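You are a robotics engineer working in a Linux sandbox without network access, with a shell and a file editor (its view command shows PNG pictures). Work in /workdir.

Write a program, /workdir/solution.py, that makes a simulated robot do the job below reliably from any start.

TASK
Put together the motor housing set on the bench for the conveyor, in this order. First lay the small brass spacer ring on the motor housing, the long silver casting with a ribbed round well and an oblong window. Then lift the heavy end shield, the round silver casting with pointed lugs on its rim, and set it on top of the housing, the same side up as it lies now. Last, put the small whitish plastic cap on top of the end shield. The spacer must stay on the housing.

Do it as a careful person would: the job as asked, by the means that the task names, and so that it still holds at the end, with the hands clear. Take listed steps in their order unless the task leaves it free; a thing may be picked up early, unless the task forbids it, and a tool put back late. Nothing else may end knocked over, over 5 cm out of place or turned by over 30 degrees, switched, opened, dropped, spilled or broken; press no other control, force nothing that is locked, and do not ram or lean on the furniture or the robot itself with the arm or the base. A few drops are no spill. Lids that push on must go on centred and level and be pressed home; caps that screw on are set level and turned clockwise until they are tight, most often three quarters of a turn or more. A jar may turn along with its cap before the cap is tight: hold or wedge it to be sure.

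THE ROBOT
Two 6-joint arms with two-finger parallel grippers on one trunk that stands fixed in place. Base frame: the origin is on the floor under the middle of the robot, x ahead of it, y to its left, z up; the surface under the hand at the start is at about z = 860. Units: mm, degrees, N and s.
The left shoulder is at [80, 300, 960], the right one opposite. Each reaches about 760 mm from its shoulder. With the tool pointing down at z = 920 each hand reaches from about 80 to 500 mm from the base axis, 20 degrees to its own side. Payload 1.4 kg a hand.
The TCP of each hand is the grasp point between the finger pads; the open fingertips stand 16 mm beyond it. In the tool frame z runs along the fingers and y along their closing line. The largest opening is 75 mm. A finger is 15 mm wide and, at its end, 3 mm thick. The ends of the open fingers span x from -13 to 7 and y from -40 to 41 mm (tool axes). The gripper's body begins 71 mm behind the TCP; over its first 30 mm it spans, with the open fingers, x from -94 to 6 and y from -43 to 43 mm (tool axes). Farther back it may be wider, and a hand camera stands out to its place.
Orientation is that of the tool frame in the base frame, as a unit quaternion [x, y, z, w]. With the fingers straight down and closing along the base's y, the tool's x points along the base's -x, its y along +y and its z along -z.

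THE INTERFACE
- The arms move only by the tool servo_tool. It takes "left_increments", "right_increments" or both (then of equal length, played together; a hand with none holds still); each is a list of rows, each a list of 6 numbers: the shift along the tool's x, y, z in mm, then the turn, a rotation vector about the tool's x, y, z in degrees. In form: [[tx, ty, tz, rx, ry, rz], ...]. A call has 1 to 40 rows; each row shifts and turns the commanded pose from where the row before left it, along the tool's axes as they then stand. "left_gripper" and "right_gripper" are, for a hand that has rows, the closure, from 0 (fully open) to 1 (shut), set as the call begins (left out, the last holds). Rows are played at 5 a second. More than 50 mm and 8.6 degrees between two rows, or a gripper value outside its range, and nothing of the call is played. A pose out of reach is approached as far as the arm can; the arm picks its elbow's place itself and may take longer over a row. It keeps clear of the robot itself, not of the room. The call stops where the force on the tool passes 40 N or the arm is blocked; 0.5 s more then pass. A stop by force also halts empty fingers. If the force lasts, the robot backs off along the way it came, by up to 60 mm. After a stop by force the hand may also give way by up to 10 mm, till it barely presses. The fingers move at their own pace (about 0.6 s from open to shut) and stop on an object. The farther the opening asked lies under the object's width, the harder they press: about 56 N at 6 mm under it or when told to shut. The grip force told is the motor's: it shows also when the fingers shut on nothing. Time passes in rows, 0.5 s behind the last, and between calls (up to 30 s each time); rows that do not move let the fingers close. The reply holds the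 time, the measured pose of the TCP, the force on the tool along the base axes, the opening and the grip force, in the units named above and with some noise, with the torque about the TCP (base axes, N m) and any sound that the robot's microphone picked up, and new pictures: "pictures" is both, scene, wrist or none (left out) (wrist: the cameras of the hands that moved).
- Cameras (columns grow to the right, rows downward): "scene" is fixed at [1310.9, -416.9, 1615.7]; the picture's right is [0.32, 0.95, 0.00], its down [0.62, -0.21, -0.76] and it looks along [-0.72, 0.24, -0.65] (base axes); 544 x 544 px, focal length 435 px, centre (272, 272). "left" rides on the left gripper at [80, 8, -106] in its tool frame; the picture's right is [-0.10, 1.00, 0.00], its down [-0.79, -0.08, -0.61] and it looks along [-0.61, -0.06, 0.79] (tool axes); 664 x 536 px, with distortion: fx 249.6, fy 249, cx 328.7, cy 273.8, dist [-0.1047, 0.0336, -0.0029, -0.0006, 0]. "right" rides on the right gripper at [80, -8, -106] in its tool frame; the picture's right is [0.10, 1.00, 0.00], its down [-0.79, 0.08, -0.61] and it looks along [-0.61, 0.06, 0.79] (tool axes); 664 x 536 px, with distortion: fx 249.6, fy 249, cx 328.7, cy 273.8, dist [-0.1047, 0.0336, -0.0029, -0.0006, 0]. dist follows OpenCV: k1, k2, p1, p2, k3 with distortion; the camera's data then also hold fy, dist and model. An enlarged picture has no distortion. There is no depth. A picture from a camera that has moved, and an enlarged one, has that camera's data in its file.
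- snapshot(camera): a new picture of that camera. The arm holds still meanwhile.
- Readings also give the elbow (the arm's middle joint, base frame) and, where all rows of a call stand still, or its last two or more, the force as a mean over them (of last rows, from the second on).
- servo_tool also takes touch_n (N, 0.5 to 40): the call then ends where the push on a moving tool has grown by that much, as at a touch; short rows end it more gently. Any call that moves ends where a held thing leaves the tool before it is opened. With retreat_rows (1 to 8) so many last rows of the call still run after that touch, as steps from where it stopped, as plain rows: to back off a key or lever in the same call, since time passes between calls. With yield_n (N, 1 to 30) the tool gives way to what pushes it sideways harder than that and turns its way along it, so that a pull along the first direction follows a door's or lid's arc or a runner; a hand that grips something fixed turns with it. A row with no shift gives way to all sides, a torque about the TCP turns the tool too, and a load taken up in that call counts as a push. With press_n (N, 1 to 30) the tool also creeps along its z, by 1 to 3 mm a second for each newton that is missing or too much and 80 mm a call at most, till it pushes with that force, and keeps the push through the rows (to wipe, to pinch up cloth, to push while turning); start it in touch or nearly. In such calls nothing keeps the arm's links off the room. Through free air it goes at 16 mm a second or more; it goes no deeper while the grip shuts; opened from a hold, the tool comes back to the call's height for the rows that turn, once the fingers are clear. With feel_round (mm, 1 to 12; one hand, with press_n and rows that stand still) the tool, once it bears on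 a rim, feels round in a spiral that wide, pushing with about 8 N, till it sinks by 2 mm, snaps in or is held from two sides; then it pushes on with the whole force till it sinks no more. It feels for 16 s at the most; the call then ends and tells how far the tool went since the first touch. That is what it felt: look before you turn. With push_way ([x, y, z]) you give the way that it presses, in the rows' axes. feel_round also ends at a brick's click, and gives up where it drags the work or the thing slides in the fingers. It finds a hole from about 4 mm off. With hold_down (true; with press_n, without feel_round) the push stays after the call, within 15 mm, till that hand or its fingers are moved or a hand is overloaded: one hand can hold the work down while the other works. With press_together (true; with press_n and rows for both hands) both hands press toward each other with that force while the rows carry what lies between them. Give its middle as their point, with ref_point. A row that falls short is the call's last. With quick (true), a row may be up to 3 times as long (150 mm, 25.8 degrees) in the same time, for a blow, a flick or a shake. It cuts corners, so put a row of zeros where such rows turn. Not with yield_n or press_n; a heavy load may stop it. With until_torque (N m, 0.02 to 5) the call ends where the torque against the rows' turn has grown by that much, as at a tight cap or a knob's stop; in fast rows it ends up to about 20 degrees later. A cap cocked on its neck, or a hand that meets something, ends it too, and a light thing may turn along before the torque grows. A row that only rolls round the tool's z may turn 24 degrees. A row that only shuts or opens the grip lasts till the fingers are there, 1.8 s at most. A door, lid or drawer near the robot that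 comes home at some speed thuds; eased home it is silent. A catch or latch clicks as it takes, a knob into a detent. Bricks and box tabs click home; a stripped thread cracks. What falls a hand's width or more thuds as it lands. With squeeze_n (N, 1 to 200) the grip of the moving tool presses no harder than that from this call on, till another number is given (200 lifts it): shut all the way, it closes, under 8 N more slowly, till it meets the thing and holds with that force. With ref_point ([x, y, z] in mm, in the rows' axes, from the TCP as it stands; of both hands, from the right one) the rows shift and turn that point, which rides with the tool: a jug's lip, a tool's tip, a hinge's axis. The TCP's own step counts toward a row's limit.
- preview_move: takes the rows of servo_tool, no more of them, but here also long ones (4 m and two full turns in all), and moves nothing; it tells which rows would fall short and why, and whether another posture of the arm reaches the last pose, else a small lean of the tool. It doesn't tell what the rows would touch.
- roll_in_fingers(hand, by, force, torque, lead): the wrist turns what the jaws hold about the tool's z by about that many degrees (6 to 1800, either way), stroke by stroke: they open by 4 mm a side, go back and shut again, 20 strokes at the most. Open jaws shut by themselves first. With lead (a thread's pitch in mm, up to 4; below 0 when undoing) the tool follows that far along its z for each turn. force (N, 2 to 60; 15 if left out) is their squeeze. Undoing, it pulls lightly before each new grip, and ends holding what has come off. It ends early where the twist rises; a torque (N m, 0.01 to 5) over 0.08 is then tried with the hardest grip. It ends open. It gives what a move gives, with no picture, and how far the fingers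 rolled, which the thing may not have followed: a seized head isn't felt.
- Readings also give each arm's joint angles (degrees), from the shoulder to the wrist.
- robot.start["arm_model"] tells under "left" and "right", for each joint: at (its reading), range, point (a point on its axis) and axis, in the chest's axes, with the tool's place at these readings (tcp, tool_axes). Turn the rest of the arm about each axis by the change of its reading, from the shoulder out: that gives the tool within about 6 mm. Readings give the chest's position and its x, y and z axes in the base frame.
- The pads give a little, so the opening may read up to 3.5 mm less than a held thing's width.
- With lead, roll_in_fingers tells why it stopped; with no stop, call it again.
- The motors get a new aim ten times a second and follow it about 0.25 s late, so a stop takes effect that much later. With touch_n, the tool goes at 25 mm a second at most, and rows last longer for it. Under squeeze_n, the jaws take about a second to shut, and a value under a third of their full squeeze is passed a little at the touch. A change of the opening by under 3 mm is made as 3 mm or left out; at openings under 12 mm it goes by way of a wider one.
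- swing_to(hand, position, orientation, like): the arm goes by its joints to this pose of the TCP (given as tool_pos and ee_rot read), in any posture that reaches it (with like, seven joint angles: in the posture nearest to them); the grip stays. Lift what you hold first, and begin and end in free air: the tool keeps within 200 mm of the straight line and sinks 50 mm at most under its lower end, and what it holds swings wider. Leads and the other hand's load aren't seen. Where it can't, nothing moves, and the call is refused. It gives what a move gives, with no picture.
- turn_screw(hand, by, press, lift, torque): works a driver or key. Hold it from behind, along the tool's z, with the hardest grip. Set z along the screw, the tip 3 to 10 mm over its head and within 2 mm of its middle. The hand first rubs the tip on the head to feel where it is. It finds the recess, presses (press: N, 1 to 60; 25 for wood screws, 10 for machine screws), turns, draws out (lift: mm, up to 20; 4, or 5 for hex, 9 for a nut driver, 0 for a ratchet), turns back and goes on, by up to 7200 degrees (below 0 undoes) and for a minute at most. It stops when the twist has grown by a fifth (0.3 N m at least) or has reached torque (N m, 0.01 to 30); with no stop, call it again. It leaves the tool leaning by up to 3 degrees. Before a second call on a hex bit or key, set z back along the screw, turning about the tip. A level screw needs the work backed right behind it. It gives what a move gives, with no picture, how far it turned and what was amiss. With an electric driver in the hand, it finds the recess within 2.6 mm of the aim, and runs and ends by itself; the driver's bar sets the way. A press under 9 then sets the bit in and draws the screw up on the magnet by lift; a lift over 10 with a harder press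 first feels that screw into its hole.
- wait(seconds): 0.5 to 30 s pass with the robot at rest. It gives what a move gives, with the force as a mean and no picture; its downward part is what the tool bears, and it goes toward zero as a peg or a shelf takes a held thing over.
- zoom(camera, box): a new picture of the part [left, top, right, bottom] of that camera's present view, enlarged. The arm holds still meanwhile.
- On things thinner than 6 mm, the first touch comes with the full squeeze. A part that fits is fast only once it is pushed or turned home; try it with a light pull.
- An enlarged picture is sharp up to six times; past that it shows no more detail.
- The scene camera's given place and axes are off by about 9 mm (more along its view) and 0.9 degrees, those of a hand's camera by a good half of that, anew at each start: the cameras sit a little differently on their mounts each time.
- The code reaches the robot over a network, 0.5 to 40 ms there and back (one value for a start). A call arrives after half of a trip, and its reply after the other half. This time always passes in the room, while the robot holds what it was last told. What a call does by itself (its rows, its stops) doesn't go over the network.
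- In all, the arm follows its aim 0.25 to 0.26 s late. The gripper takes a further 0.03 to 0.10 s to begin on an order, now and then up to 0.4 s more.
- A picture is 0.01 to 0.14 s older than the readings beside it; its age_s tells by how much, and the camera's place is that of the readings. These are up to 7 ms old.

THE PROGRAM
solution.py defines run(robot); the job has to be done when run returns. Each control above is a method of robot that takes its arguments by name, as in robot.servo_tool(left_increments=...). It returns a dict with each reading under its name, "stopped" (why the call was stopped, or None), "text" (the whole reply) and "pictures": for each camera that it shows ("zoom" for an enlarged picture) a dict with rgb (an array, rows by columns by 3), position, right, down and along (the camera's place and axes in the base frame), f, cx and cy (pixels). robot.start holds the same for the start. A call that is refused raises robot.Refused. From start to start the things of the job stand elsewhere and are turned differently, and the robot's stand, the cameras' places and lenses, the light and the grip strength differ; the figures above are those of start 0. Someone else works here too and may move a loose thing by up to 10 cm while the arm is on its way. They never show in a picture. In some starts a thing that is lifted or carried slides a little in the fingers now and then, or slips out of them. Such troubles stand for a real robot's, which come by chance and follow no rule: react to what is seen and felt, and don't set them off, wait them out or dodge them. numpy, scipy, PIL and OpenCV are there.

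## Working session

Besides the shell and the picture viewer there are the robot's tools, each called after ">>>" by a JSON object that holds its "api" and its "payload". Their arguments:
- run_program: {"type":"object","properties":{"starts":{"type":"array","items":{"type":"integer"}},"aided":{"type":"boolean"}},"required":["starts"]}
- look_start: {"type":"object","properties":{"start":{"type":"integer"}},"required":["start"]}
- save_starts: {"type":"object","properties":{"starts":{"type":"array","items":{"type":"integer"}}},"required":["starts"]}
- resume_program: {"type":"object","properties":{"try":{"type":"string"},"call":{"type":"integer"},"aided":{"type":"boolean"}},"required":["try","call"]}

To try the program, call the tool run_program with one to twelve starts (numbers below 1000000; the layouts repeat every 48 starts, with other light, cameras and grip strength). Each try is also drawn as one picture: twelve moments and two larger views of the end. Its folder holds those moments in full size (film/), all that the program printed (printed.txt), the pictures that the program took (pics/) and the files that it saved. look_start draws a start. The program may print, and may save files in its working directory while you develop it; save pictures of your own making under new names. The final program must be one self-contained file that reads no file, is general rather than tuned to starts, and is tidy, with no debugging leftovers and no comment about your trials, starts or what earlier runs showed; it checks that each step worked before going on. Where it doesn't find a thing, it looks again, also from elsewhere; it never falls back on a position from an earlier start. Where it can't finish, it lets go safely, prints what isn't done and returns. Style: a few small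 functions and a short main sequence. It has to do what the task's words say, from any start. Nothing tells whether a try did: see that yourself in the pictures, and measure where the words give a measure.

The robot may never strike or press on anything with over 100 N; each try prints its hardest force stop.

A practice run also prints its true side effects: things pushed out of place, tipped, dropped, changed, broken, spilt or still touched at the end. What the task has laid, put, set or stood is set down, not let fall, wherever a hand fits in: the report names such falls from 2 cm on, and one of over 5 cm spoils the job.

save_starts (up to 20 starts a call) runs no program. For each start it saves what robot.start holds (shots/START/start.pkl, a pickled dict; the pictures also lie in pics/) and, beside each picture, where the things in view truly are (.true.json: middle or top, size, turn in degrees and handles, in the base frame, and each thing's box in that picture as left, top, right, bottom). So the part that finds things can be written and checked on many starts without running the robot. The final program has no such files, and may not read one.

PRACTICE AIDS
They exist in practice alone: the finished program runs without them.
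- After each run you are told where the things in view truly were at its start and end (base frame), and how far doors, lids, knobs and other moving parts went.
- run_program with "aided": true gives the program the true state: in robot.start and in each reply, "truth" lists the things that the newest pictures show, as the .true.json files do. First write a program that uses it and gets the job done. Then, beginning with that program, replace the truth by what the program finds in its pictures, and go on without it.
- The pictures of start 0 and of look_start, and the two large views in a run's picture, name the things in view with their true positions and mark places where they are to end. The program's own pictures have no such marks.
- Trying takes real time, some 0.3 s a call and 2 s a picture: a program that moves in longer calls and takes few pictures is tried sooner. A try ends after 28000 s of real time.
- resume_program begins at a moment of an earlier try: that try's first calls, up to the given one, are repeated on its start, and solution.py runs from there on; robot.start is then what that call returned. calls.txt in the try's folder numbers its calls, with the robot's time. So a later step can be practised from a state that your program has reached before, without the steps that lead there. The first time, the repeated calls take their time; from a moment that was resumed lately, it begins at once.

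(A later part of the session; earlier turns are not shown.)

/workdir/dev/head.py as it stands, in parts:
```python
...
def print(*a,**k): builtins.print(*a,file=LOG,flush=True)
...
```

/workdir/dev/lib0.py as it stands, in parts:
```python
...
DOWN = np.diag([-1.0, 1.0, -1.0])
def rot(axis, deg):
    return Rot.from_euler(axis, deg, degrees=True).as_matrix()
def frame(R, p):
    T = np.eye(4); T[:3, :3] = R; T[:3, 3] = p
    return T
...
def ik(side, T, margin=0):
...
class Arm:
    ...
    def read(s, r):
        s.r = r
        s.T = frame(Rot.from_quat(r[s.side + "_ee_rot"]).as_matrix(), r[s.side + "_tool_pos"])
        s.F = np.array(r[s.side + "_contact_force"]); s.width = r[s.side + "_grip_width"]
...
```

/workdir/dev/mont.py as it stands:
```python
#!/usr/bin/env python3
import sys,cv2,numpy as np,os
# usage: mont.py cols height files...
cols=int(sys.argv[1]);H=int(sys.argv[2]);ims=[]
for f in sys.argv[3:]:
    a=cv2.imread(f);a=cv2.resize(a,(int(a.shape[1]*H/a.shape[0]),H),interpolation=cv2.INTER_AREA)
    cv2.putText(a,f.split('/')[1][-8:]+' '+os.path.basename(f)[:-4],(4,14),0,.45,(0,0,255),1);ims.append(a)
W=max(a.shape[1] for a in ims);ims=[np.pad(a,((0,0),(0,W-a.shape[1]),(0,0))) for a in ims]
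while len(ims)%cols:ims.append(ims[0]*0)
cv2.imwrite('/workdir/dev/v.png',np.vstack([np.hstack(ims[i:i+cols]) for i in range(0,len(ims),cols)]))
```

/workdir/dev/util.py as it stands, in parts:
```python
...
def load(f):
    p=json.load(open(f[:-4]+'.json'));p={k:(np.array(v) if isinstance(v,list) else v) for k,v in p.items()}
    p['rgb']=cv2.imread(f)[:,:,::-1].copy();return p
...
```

```bash
cd /workdir && R=$(ls -d runs/*start19 | tail -1); cut -c1-250 $R/log.txt | tail -n +6; cat $R/printed.txt; python3 dev/mont.py 2 560 $(ls $R/pics/*zoom.png | tail -n +2) $R/pics/0[1-9]*left.png
```

```text
t=8.7 right goal [451.9 -59.5 961. ] err [-1.  -0.5 -1.3] rot [-0.2  0.7  0.3] sag [ 0.  -0.1  0.2 -0.5 -0.1  0.1] F [-6.8 -4.3 -2.6] M [-0.01, 0.09, 0.1] w 74.9 g 0.1 
t=9.4 right goal [451.9 -59.5 941. ] err [ 0.8  0.3 -0.7] rot [ 0.3 -0.4  0.1] sag [ 0.1  0.1 -0.4  0.3 -0.1  0.2] F [3.9 2.5 1.7] M [-0.05, 0.08, 0.06] w 74.9 g 0.0 
t=11.3 right goal [451.9 -59.5 901. ] err [0.8 1.4 2.3] rot [-0.1 -0.  -0.3] sag [ 0.1  0.1 -0.4  0.3 -0.1  0.2] F [1.2 0.8 2.7] M [-0.04, 0.1, -0.02] w 74.9 g 0.0 
   grip t 15.2 q [33.1 27.6 89.5 35.6 -8.9 16.4] cmd-q [ 0.2  0.5  0.8 -0.8  0.2  0.1] lag [7.8 0.6] lev [-432.8 -310.5  -65. ] F [1.6 0.  3.1] tip [454.8 -59.2 885.8] w 54.5 55.1
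t=17.3 right goal [453.6 -60.2 906.9] err [ 1.4 -1.   0.4] rot [-0.1 -0.  -0.3] sag [ 0.1  0.1 -0.4  0.3 -0.1  0.2] F [ -1.4  -1.  -13.9] M [0.14, -0.17, 0.06] w 54.5 g 55.6 
   ramp t 18.8 q [32.6 27.3 88.9 36.2 -8.3 16.5] cmd-q [-0.1 -4.3 -2.9 -3.6 -0.1  0.2] lag [64.1 10.7] lev [-433.4 -312.2  -65.8] F [  0.   -0.4 -14.5] tip [456.3 -60.6 890. ] w 54.5 54.8
t=20.7 right goal [456.3 -67.5 935.3] err [-0.3  0.1  2.6] rot [-0.1 -0.   0. ] sag [ 0.1  0.1 -0.4  0.3 -0.1  0.2] F [ 6.   5.7 -9. ] M [-0.29, -0.03, -0.19] w 54.5 g 54.9 
   raise t 22.2 q [29.4 24.1 87.  39.5 -1.5 16.3] cmd-q [-0.3 -4.  -2.9 -4.3  1.   0.5] lag [63.9 11.2] lev [-431.4 -323.4  -73.2] F [  0.1   1.3 -11.3] tip [457.  -65.2 920.5] w 54.5 55.2
   TRUTH [('shield', [490.0, -183.0, 902.0], 52.0, 7)]
t=24.1 right goal [460.2 -79.3 966. ] err [0.1 1.7 4.6] rot [-0.3 -0.4 -0.2] sag [ 0.1  0.1 -0.4  0.3 -0.1  0.2] F [ -7.   -2.3 -15.2] M [0.01, -0.33, -0.07] w 54.5 g 54.8 
   raise t 25.6 q [25.2 21.7 83.9 43.2  6.3 16.4] cmd-q [-0.5 -3.8 -2.5 -4.7  2.5  0.5] lag [60.9 11.2] lev [-429.2 -331.6  -79.5] F [ 2.2  2.9 -9.8] tip [460.8 -73.3 954.8] w 54.5 54.4
   TRUTH [('shield', [492.0, -188.0, 921.0], 51.0, 14)]
t=27.5 right goal [465.  -94.6 995.1] err [ 0.   1.1 10.1] rot [ 0.3 -0.8 -0.2] sag [ 0.1  0.1 -0.4  0.3 -0.1  0.2] F [ -5.6   0.  -13.3] M [-0.21, -0.15, -0.11] w 54.5 g 54.2 
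   raise t 29.0 q [20.1 20.  80.3 47.1 15.  16. ] cmd-q [-0.3 -3.3 -2.3 -4.7  3.5  0.8] lag [55.7 10.7] lev [-423.6 -333.3  -81.4] F [ -3.   -0.1 -11. ] tip [465.2 -87.1 989.2] w 54.5 55.3
   TRUTH [('shield', [495.0, -197.0, 939.0], 51.0, 21)]
t=30.9 right goal [ 470.7 -113.2 1022. ] err [ 0.3  2.8 10.7] rot [ 0.  -1.1 -0.3] sag [ 0.1  0.1 -0.4  0.3 -0.1  0.2] F [ 0.1  2.6 -6.5] M [-0.94, 0.12, -0.25] w 54.5 g 54.3 
   raise t 32.5 q [15.1 20.2 75.7 51.2 23.2 15.4] cmd-q [-0.7 -1.6 -2.  -4.2  5.2  0.9] lag [40.9  8.9] lev [-418.  -326.9  -77. ] F [-5.   2.2 -7.6] tip [ 470.8 -102.2 1017.1] w 54.5 54.6
   TRUTH [('shield', [499.0, -207.0, 955.0], 51.0, 27)]
t=35.0 left goal [ 400.   80. 1030.] err [ 0.4 -0.2  2.5] rot [-0.4 -0.2  0.3] sag [ 0.   0.1 -0.1 -0.  -0.1  0.2] F [ 2.  -0.3  1.5] M [0.09, 0.1, -0.05] w 74.9 g 0.1 
t=36.5 left goal [400.  50. 945.] err [-0.4  0.3 -2.3] rot [ 0.2  0.3 -0.1] sag [-0.  -0.  -0.1 -0.  -0.   0.1] F [-2.7  0.6  1.5] M [0.01, 0.09, 0.09] w 74.9 g 0.0 
t=40.0 left goal [ 399.8   50.6 1042.6] err [0.9 0.5 1.3] rot [-0.1 -0.4  0. ] sag [-0.1  0.1 -0.2  0.2  0.   0. ] F [-0.5  0.1 -3.7] M [-0.03, -0.09, 0.01] w 74.9 g 0.0 
t=43.0 left goal [ 300.  300. 1220.] err [-3.1 -0.1  3.3] rot [ 0.1 -0.6  0. ] sag [-0.   0.4  0.   0.1 -0.1  0.1] F [-1.1 -3.  -6.4] M [-0.03, -0.11, 0.04] w 74.9 g 0.0 
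t=44.9 right goal [465.  -94.6 995.1] err [-1.7  2.5  7.3] rot [ 0.2 -0.3  0.6] sag [ 0.1  0.1 -0.4  0.3 -0.1  0.2] F [-0.2 -1.  -5.8] M [-0.27, -0.02, 0.1] w 54.5 g 55.3 
   lower t 46.4 q [20.2 20.4 80.2 47.4 15.4 15.4] cmd-q [ 0.  -1.9 -1.3 -5.8  2.4  1.9] lag [42.5  9. ] lev [-422.4 -330.4  -78.4] F [-0.4  0.3 -4.8] tip [463.2 -85.7 986.2] w 54.5 55.8
   TRUTH [('shield', [494.0, -197.0, 938.0], 51.0, 20)]
t=48.3 right goal [460.2 -79.3 966. ] err [-1.3  3.5  4.1] rot [ 0.2 -0.   0.6] sag [ 0.1  0.1 -0.4  0.3 -0.1  0.2] F [ 0.1 -0.9 -5.7] M [0.03, -0.09, 0.18] w 54.5 g 54.9 
   lower t 49.8 q [25.2 22.  83.8 43.3  7.1 16. ] cmd-q [ 0.  -2.3 -1.4 -5.6  1.1  1.4] lag [45.5  9.3] lev [-428.8 -330.1  -77.9] F [-0.3  0.5 -6.5] tip [459.6 -71.7 953.3] w 54.5 54.6
   TRUTH [('shield', [492.0, -188.0, 920.0], 52.0, 13)]
t=51.8 right goal [456.3 -67.5 935.3] err [-0.9  1.8  1.8] rot [0.3 0.1 0.6] sag [ 0.1  0.1 -0.4  0.3 -0.1  0.2] F [ -6.6  -4.8 -10.5] M [-0.05, -0.04, 0.26] w 54.5 g 55.0 
   lower t 53.3 q [29.4 24.2 87.2 39.2 -0.8 15.9] cmd-q [ 0.2 -2.2 -2.  -4.8 -0.4  1.3] lag [47.2  9.1] lev [-431.7 -323.7  -73.6] F [-1.8 -1.6 -9.2] tip [456.2 -63.1 919.9] w 54.5 54.6
   TRUTH [('shield', [490.0, -183.0, 902.0], 52.0, 7)]
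t=55.2 right goal [453.3 -59.5 903.2] err [1.  1.3 1.5] rot [0.6 0.3 0.3] sag [ 0.1  0.1 -0.4  0.3 -0.1  0.2] F [ 2.6 -1.6 -6. ] M [0.36, 0.33, 0.25] w 54.5 g 54.8 
   lower t 56.8 q [32.9 27.7 89.  35.7 -8.2 16.2] cmd-q [ 0.5 -2.4 -1.8 -4.2 -1.9  0.5] lag [44.9  8.5] lev [-434.4 -311.8  -65.9] F [ 1.6 -1.3 -6.3] tip [455.7 -57.7 887.3] w 54.5 54.8
   TRUTH [('shield', [489.0, -178.0, 884.0], 51.0, 0)]
t=58.9 right goal [453.3 -59.5 903.2] err [0.2 0.7 0.4] rot [0.4 0.4 0.5] sag [ 0.1  0.1 -0.4  0.3 -0.1  0.2] F [4.9 1.2 2.9] M [0.5, 0.2, 0.31] w 54.5 g 55.1 
   down t 60.4 q [32.9 27.7 89.2 35.8 -8.1 16. ] cmd-q [ 0.5  0.2  0.3 -0.3 -1.3  0.8] lag [2.7 1.1] lev [-433.2 -310.5  -64.8] F [ 3.  -1.2  1.2] tip [454.8 -58.3 886.1] w 54.5 55.5
t=64.2 right goal [453.3 -59.5 953.2] err [-0.8  0.3 -0.8] rot [-0.   0.2  0. ] sag [ 0.1  0.1 -0.4  0.3 -0.1  0.2] F [-0.6 -0.2 -2.3] M [0.05, -0.02, -0.03] w 74.6 g 0.1 
   TRUTH [('shield', [489.0, -178.0, 884.0], 51.0, 0)]
```

View /workdir/dev/v.png

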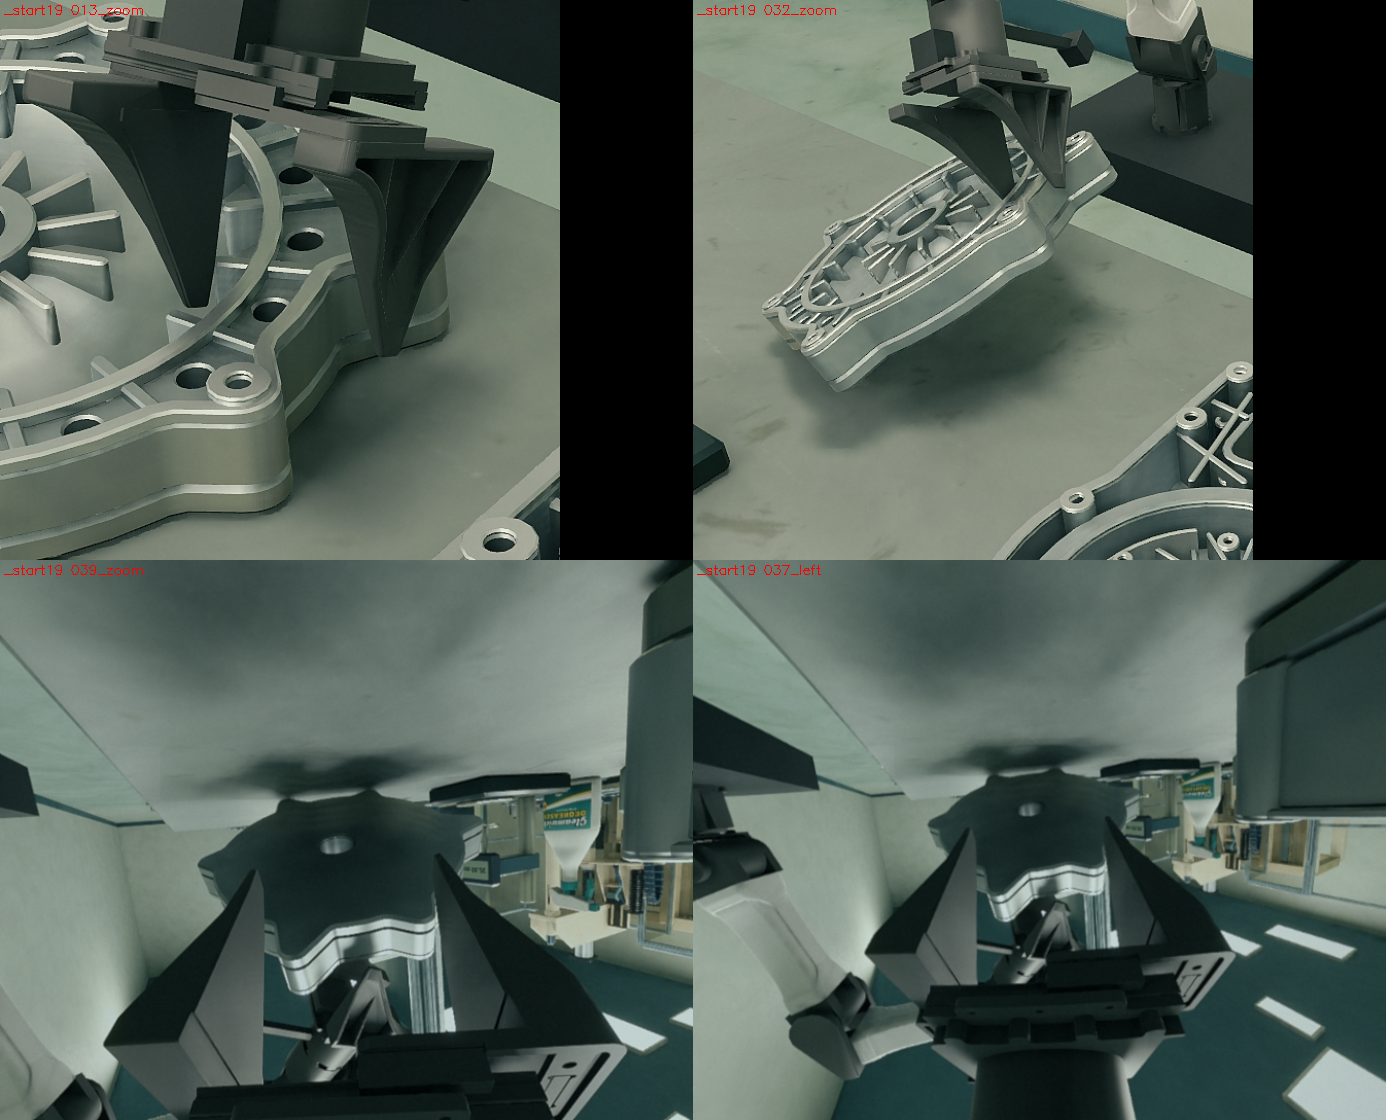

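```bash
cd /workdir && cat > dev/f1.py <<'EOF'
exec(open('dev/lib0.py').read())
import json,sys
from scipy.spatial import ConvexHull
U=lambda a:np.array([np.cos(np.radians(a)),np.sin(np.radians(a)),0])
ang=lambda v:np.degrees(np.arctan2(v[1],v[0]))
wrap=lambda a:(a+180)%360-180
GAPS=[0,56,112,182,238,293]
BOSS=np.array([(-217,78),(-223,-97),(-146,84),(-157,-103),(-61,121),(-44,-128)],float)
OUT=np.vstack([[146*U(a)[:2] for a in range(0,360,6)]]+[b+10*np.array([U(a)[:2] for a in range(0,360,60)]) for b in BOSS]+[np.linspace(BOSS[i],BOSS[j],8) for i,j in((0,1),(0,2),(1,3),(2,4),(3,5))])
def sh(h,e,th):  # shield frame, x towards the leading gap, from the hinge point
    return frame(rot('z',e)@rot('y',-th),h)@frame(np.eye(3),[148,0,48])
def grip(sg,t):
    R=rot('z',-90)@rot('y',-t)@DOWN
    return frame(R,np.array([sg*122,4,-15])-R@[7,0,16])
def tilt(arm,poses,sg):
    for t in range(15,66,3):
        if all(ik(arm,P@grip(sg,t),4) is not None for P in poses):return t
    return 99
for s in range(48):
    t={a['name'].split()[-1]:a for a in json.load(open(f'shots/{s}/pics/000_scene.true.json'))['things']}
    H=t['housing'];w=np.array(H['centre'])+43*U(H['yaw']);w[2]=860;O=OUT@rot('z',H['yaw'])[:2,:2].T+w[:2]
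    c=np.array(t['shield']['centre']);c[2]=860;e0=ang(w-c);res={}
    for g in GAPS:
        g=e0+wrap(g+t['shield']['yaw']-e0)
        if abs(g-e0)>62:continue
        h=c-148*U(g)
        for e in ang(w-h)+np.arange(-6,22,3):
            ab=(O-h[:2])@rot('z',e)[:2,:2];ab=ab[abs(ab[:,1])<150];k=ab[:,0].argmin();a,b=ab[k]
            if abs(b)>60:continue
            h3=h+U(e)*(a-78/np.tan(np.radians(19.5)))
            P1=[sh(h,g,0),sh(h,g,22),sh(h,e,22),sh(h3,e,22)]
            lvl=lambda d:frame(rot('z',e),h+U(e)*(a+d)+[0,0,78+48+5])
            P2=[sh(h3,e,19.5),lvl(-90),lvl(55)]
            for a1 in('right','left'):
                t1=tilt(a1,P1,1);t2=tilt('right',P2,-1)
                cost=max(t1,t2)+abs(b)*.05+abs(g-e)*.05
                if cost<res.get(a1,(999,))[0]:res[a1]=(round(cost),t1,t2,int(g),int(e),int(b),int(np.linalg.norm((lvl(55)[:3,3]-w)[:2])))
    print(s,'yaw',int(H['yaw']),'c',c[:2].astype(int),'w',w[:2].astype(int),'e0',int(e0),res)
EOF
python3 dev/f1.py
```

```text
0 yaw 0 c [ 578 -438] w [588 -20] e0 88 {'right': (35, 33, 30, 107, 96, -28, 95), 'left': (100, 99, 33, 107, 93, -6, 90)}
1 yaw 0 c [ 503 -322] w [632  80] e0 72 {'right': (30, 24, 27, 81, 80, -53, 108), 'left': (101, 99, 30, 81, 77, -31, 95)}
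2 yaw 0 c [ 548 -503] w [ 600 -100] e0 82 {'right': (29, 27, 18, 57, 78, -26, 95), 'left': (100, 99, 36, 113, 90, 1, 90)}
3 yaw 0 c [ 502 -427] w [600 -65] e0 74 {'right': (19, 15, 18, 78, 78, -25, 95), 'left': (100, 99, 18, 78, 78, -25, 95)}
4 yaw 0 c [ 481 -473] w [550 -91] e0 79 {'right': (22, 21, 18, 98, 84, 1, 90), 'left': (100, 99, 18, 98, 84, 1, 90)}
5 yaw 1 c [ 516 -539] w [ 531 -144] e0 87 {'right': (30, 30, 24, 92, 88, -5, 90), 'left': (99, 99, 24, 92, 88, -5, 90)}
6 yaw -4 c [ 596 -496] w [ 561 -133] e0 95 {'right': (41, 39, 24, 55, 84, -4, 90), 'left': (100, 99, 45, 111, 100, 5, 90)}
7 yaw 5 c [ 574 -488] w [ 650 -145] e0 77 {'right': (37, 36, 36, 92, 81, -3, 90), 'left': (100, 99, 36, 92, 81, -3, 90)}
8 yaw 175 c [ 514 -363] w [576  48] e0 81 {'right': (21, 18, 18, 56, 77, -31, 95), 'left': (100, 99, 21, 56, 74, 4, 90)}
9 yaw -178 c [ 517 -513] w [ 533 -172] e0 87 {'right': (24, 24, 24, 87, 87, 3, 90), 'left': (99, 99, 24, 87, 87, 3, 90)}
10 yaw 177 c [ 553 -318] w [621  59] e0 79 {'right': (27, 24, 24, 68, 82, -51, 106), 'left': (100, 99, 30, 68, 76, 3, 90)}
11 yaw -1 c [ 588 -363] w [635 134] e0 84 {'right': (41, 39, 39, 92, 89, -33, 97), 'left': (100, 99, 45, 92, 86, -7, 90)}
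12 yaw 0 c [ 550 -445] w [600 -77] e0 82 {'right': (29, 27, 18, 58, 78, -25, 94), 'left': (100, 99, 33, 113, 90, 2, 90)}
13 yaw 0 c [ 513 -350] w [562  80] e0 83 {'right': (21, 15, 18, 94, 92, -54, 109), 'left': (100, 99, 27, 94, 86, 5, 90)}
14 yaw -180 c [ 476 -280] w [665  77] e0 62 {'right': (33, 30, 30, 87, 74, -49, 107), 'left': (100, 99, 39, 87, 68, 6, 90)}
15 yaw -176 c [ 428 -519] w [ 567 -155] e0 69 {'right': (16, 15, 15, 53, 64, 2, 90), 'left': (100, 99, 15, 53, 64, 2, 90)}
16 yaw 8 c [ 547 -462] w [ 506 -112] e0 96 {'right': (28, 27, 24, 91, 94, 7, 90), 'left': (100, 99, 24, 91, 94, 7, 90)}
17 yaw 177 c [ 507 -289] w [665 136] e0 69 {'right': (44, 39, 39, 118, 86, -58, 108), 'left': (99, 99, 48, 62, 67, -3, 90)}
18 yaw 173 c [ 548 -356] w [611  39] e0 80 {'right': (32, 27, 30, 100, 89, -28, 95), 'left': (100, 99, 33, 100, 86, -7, 90)}
19 yaw 8 c [ 490 -179] w [687 245] e0 65 {'right': (38, 36, 36, 51, 79, -5, 222), 'left': (50, 48, 36, 51, 79, -5, 222)}
20 yaw -178 c [ 563 -404] w [644  27] e0 79 {'right': (33, 30, 27, 57, 77, -37, 95), 'left': (100, 99, 33, 57, 74, 0, 90)}
21 yaw 0 c [ 621 -436] w [600 -29] e0 92 {'right': (37, 36, 27, 71, 87, -7, 90), 'left': (100, 99, 27, 71, 87, -7, 90)}
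22 yaw 0 c [ 616 -498] w [ 600 -135] e0 92 {'right': (39, 39, 39, 87, 91, 3, 90), 'left': (99, 99, 39, 87, 91, 3, 90)}
23 yaw -177 c [ 459 -261] w [642 116] e0 64 {'right': (37, 30, 33, 109, 81, -54, 106), 'left': (61, 60, 39, 54, 61, -3, 90)}
24 yaw -176 c [ 491 -221] w [680 118] e0 60 {'right': (47, 45, 45, 85, 70, -26, 95), 'left': (100, 99, 48, 85, 67, -6, 90)}
25 yaw -176 c [ 578 -499] w [ 540 -111] e0 95 {'right': (34, 33, 21, 70, 88, 1, 90), 'left': (100, 99, 21, 70, 88, 1, 90)}
26 yaw -5 c [ 616 -400] w [564 -61] e0 98 {'right': (34, 33, 33, 86, 94, -5, 90), 'left': (100, 99, 33, 86, 94, -5, 90)}
27 yaw -175 c [ 523 -444] w [653 -69] e0 70 {'right': (26, 21, 24, 65, 72, -25, 95), 'left': (99, 99, 27, 65, 69, -4, 90)}
28 yaw -3 c [ 521 -310] w [534  74] e0 87 {'right': (23, 21, 21, 111, 97, -31, 94), 'left': (100, 99, 24, 111, 94, 3, 90)}
29 yaw -1 c [ 524 -494] w [ 668 -137] e0 67 {'right': (32, 30, 30, 91, 77, -26, 95), 'left': (101, 99, 30, 91, 77, -26, 95)}
30 yaw 2 c [ 445 -325] w [639  96] e0 65 {'right': (18, 15, 15, 68, 80, 44, 183), 'left': (102, 99, 15, 68, 80, 44, 183)}
31 yaw -175 c [ 566 -482] w [ 586 -102] e0 86 {'right': (28, 27, 24, 71, 82, -1, 90), 'left': (100, 99, 24, 71, 82, -1, 90)}
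32 yaw 0 c [ 488 -476] w [482 -70] e0 90 {'right': (16, 15, 15, 73, 86, 6, 90), 'left': (100, 99, 15, 73, 86, 6, 90)}
33 yaw 14 c [ 667 -371] w [622  16] e0 96 {'right': (42, 42, 42, 94, 95, -5, 90), 'left': (99, 99, 42, 94, 95, -5, 90)}
34 yaw 0 c [ 519 -376] w [594 -20] e0 78 {'right': (20, 18, 18, 82, 82, -31, 94), 'left': (99, 99, 21, 82, 79, 3, 90)}
35 yaw -3 c [ 574 -545] w [ 628 -188] e0 81 {'right': (40, 39, 39, 92, 84, -6, 90), 'left': (100, 99, 39, 92, 84, -6, 90)}
36 yaw -180 c [ 624 -239] w [667  98] e0 82 {'right': (41, 39, 39, 92, 91, -46, 104), 'left': (100, 99, 48, 92, 85, 3, 90)}
37 yaw 0 c [ 574 -523] w [ 600 -193] e0 85 {'right': (40, 36, 39, 91, 87, -6, 90), 'left': (100, 99, 39, 91, 87, -6, 90)}
38 yaw -5 c [ 597 -305] w [583  33] e0 92 {'right': (28, 27, 27, 87, 93, -18, 94), 'left': (99, 99, 30, 87, 90, 0, 90)}
39 yaw -1 c [ 657 -433] w [619 -78] e0 95 {'right': (45, 45, 45, 99, 96, 4, 90), 'left': (99, 99, 45, 99, 96, 4, 90)}
40 yaw 178 c [ 552 -361] w [625  38] e0 79 {'right': (28, 24, 21, 66, 82, -57, 107), 'left': (100, 99, 30, 66, 76, 0, 90)}
41 yaw 0 c [ 549 -426] w [529 -20] e0 92 {'right': (24, 24, 21, 97, 93, -5, 90), 'left': (99, 99, 21, 97, 93, -5, 90)}
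42 yaw -178 c [ 563 -281] w [669 118] e0 75 {'right': (44, 42, 42, 84, 80, -28, 95), 'left': (100, 99, 45, 84, 77, -6, 90)}
43 yaw 0 c [ 565 -391] w [511 -20] e0 98 {'right': (30, 30, 27, 111, 101, 0, 90), 'left': (99, 99, 27, 111, 101, 0, 90)}
44 yaw -4 c [ 480 -482] w [ 626 -138] e0 66 {'right': (23, 21, 21, 96, 77, -31, 94), 'left': (100, 99, 24, 96, 74, 2, 90)}
45 yaw 178 c [ 548 -370] w [513  30] e0 94 {'right': (24, 21, 18, 100, 102, -51, 107), 'left': (99, 99, 21, 100, 96, 5, 90)}
46 yaw -177 c [ 492 -391] w [579 -21] e0 76 {'right': (19, 18, 15, 48, 68, 0, 90), 'left': (100, 99, 15, 48, 68, 0, 90)}
47 yaw 177 c [ 514 -460] w [464 -50] e0 96 {'right': (19, 18, 15, 70, 89, 7, 90), 'left': (100, 99, 15, 70, 89, 7, 90)}
```

```bash
cd /workdir; ls; ls dev runs; wc -l dev/*.py; cat dev/lib0.py
```

```text
dev
pics
runs
shots
solution.py
start0
dev:
a2.py
a3.py
a4.py
a5.py
e1.py
e10.py
e11.py
e12.py
e13.py
e2.py
e3.py
e4.py
e5.py
e6.py
e7.py
e8.py
e9.py
f1.py
head.py
lay.py
lib0.py
lib1.py
lib2.py
m0.png
m1.png
m2.png
m3.png
mont.py
reach.py
rz.py
util.py
v.png
vis0.py

runs:
003_start8
005_start19
006_start19
007_start13
007_start14
007_start21
007_start7
008_start13
008_start45
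009_start13
009_start45
010_start21
011_start15
011_start9
012_start13
012_start7
013_start13
014_start13
015_start13
016_start13
017_start13
018_start13
019_start19
020_start19
020_start45
021_start19
022_start19
    8 dev/a2.py
   34 dev/a3.py
   33 dev/a4.py
   35 dev/a5.py
   20 dev/e1.py
   31 dev/e10.py
   31 dev/e11.py
   29 dev/e12.py
   14 dev/e13.py
   25 dev/e2.py
   20 dev/e3.py
   10 dev/e4.py
   15 dev/e5.py
   24 dev/e6.py
   35 dev/e7.py
   33 dev/e8.py
   34 dev/e9.py
   38 dev/f1.py
    4 dev/head.py
   17 dev/lay.py
  104 dev/lib0.py
   64 dev/lib1.py
   21 dev/lib2.py
   10 dev/mont.py
   13 dev/reach.py
   31 dev/rz.py
   14 dev/util.py
   72 dev/vis0.py
  819 total
import numpy as np, cv2, pickle
from scipy.spatial.transform import Rotation as Rot

BENCH = 860.0
AXIS = {"left": np.array([60.0, 300.0]), "right": np.array([60.0, -300.0])}
SH_OUT, SH_Z, UPPER, FORE, FORE_BEND, WRIST, HAND, CRANK = 20.0, 960.0, 264.0, 252.3, 13.76, 73.8, 166.6, 44.0
LO = np.array([-148, -88, 14, -88, -88, -118.0]); HI = np.array([148, 118, 175, 88, 88, 118.0])
DOWN = np.diag([-1.0, 1.0, -1.0])

def rot(axis, deg):
    return Rot.from_euler(axis, deg, degrees=True).as_matrix()
def frame(R, p):
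    T = np.eye(4); T[:3, :3] = R; T[:3, 3] = p
    return T
def fk(side, q):
    az, a, b, c, w, r = q
    s = lambda d: np.array([np.sin(np.radians(d)), 0, np.cos(np.radians(d))])
    p = np.array([SH_OUT, 0, SH_Z]) + UPPER * s(a) + FORE * s(a + b - FORE_BEND) + WRIST * s(a + b + c)
    R = rot("y", a + b + c - 180) @ rot("x", w) @ DOWN @ rot("z", r)
    p = p + R @ [CRANK, 0, HAND]
    Z = rot("z", az)
    return frame(Z @ R, Z @ p + [*AXIS[side], 0])
def ik(side, T, margin=0):
    p = T[:3, 3] - T[:3, :3] @ [CRANK, 0, HAND] - [*AXIS[side], SH_Z]
    az = np.degrees(np.arctan2(p[1], p[0]))
    R = rot("z", -az) @ T[:3, :3]
    w = np.degrees(np.arcsin(R[1, 2])); pitch = np.arctan2(R[0, 2], R[2, 2]) % (2*np.pi)
    x, z = np.hypot(p[0], p[1]) - SH_OUT - WRIST * np.sin(pitch), p[2] - WRIST * np.cos(pitch)
    d = np.hypot(x, z); pitch = np.degrees(pitch)
    cb = (d * d - UPPER**2 - FORE**2) / (2 * UPPER * FORE)
    if abs(cb) > 1: return None
    b = np.arccos(cb)
    a = np.degrees(np.arctan2(x, z) - np.arctan2(FORE * np.sin(b), UPPER + FORE * cb))
    b = np.degrees(b) + FORE_BEND
    M = (rot("y", pitch - 180) @ rot("x", w) @ DOWN).T @ R
    q = np.array([az, a, b, pitch - a - b, w, np.degrees(np.arctan2(M[1, 0], M[0, 0]))])
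    return q if np.all(q > LO + margin) and np.all(q < HI - margin) else None
def bearing(side, p):
    return np.degrees(np.arctan2(p[1] - AXIS[side][1], p[0] - AXIS[side][0]))
def pose(side, p, tilt, roll=0, az=None):
    az = bearing(side, p) if az is None else az
    return frame(rot("z", az) @ rot("y", -tilt) @ DOWN @ rot("z", roll), p)
def line(A, B, mm=25, deg=6):
    rv = Rot.from_matrix(B[:3, :3] @ A[:3, :3].T).as_rotvec(); d = B[:3, 3] - A[:3, 3]
    n = max(1, int(np.ceil(max(np.linalg.norm(d) / mm, np.degrees(np.linalg.norm(rv)) / deg))))
    return [frame(Rot.from_rotvec(rv * k / n).as_matrix() @ A[:3, :3], A[:3, 3] + d * k / n) for k in range(1, n + 1)]
def gap(A, B):
    return np.linalg.norm(A[:3, 3] - B[:3, 3]), np.degrees(Rot.from_matrix(A[:3, :3].T @ B[:3, :3]).magnitude())

class Arm:
    def __init__(s, robot, side):
        s.robot, s.side = robot, side
        s.read(robot.start); s.cmd = s.T.copy(); s.verbose = True
    def read(s, r):
        s.r = r
        s.T = frame(Rot.from_quat(r[s.side + "_ee_rot"]).as_matrix(), r[s.side + "_tool_pos"])
        s.F = np.array(r[s.side + "_contact_force"]); s.width = r[s.side + "_grip_width"]
    def play(s, path, grip=None, **kw):
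        for i in range(0, len(path), 40):
            rows = []
            for T in path[i:i + 40]:
                D = np.linalg.inv(s.cmd) @ T; s.cmd = T
                rows.append([*map(float, D[:3, 3]), *map(float, Rot.from_matrix(D[:3, :3]).as_rotvec(degrees=True))])
            a = {s.side + "_increments": rows, **kw}
            if grip is not None: a[s.side + "_gripper"] = grip
            r = s.robot.servo_tool(**a); s.read(r)
            odd = [k + ": " + str(v) for k, v in r.items() if "reach" in k or "sound" in k or "heard" in k]
            if s.verbose:
                print(f"t={r['time']} {s.side} cmd {s.cmd[:3,3].round(1)} lag {(s.T[:3,3]-s.cmd[:3,3]).round(1)} rot {Rot.from_matrix(s.T[:3,:3]@s.cmd[:3,:3].T).as_rotvec(degrees=True).round(1)} F {s.F} M {r[s.side+'_ft_torque']} w {s.width} g {r[s.side+'_grip_force']}", r["stopped"] or "", *odd)
            if r["stopped"] or any("reach" in k for k in r):
                s.cmd = s.T.copy(); return False
        return True
    def to(s, G, mm=25, deg=6, **kw):
        return s.play(line(s.cmd, G, mm, deg), **kw)
    def shift(s, d, mm=10, **kw):
        G = s.cmd.copy(); G[:3, 3] += d
        return s.to(G, mm, **kw)
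    def swing(s, G, mm=35, deg=7, **kw):
        a, b = ik(s.side, s.cmd), ik(s.side, G)
        assert b is not None, "unreachable"
        if a is None: return s.to(G, **kw)
        P = [fk(s.side, a + (b - a) * k / 50) for k in range(51)]
        g = np.array([gap(x, y) for x, y in zip(P, P[1:])]).max(0) * 50
        n = max(1, int(np.ceil(max(g[0] / mm, g[1] / deg))))
        return s.play([fk(s.side, a + (b - a) * k / n) for k in range(1, n + 1)], **kw)
    def trim(s, G, n=3, tol=1.0):
        for _ in range(n):
            e = gap(s.T, G)
            if e[0] < tol and e[1] < 1: break
            C = frame(G[:3, :3] @ s.T[:3, :3].T @ s.cmd[:3, :3], s.cmd[:3, 3] + G[:3, 3] - s.T[:3, 3])
            s.to(C, 10, 3)
    def grip(s, v, n=5, **kw):
        return s.play([s.cmd] * n, grip=v, **kw)
def thing(r, name):
    for t in r["truth"]:
        if name in t["name"]: return t
def proj(p, P):
    d = np.array(P) - p["position"]
    return np.stack([p["cx"] + p["f"] * (d @ p["right"]) / (d @ p["along"]), p["cy"] + p["f"] * (d @ p["down"]) / (d @ p["along"])], -1)
def scene_zoom(robot, P, half):
    p = robot.start["pictures"]["scene"] if "scene" in robot.start["pictures"] else robot.snapshot(camera="scene")["pictures"]["scene"]
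    u, v = proj(p, P); h = max(45, half * p["f"] / np.linalg.norm(np.array(P) - p["position"]))
    u, v = np.clip([u, v], h, 544 - h)
    return robot.zoom(camera="scene", box=[int(u - h), int(v - h), int(u - h) + int(2 * h), int(v - h) + int(2 * h)])["pictures"]["zoom"]
```

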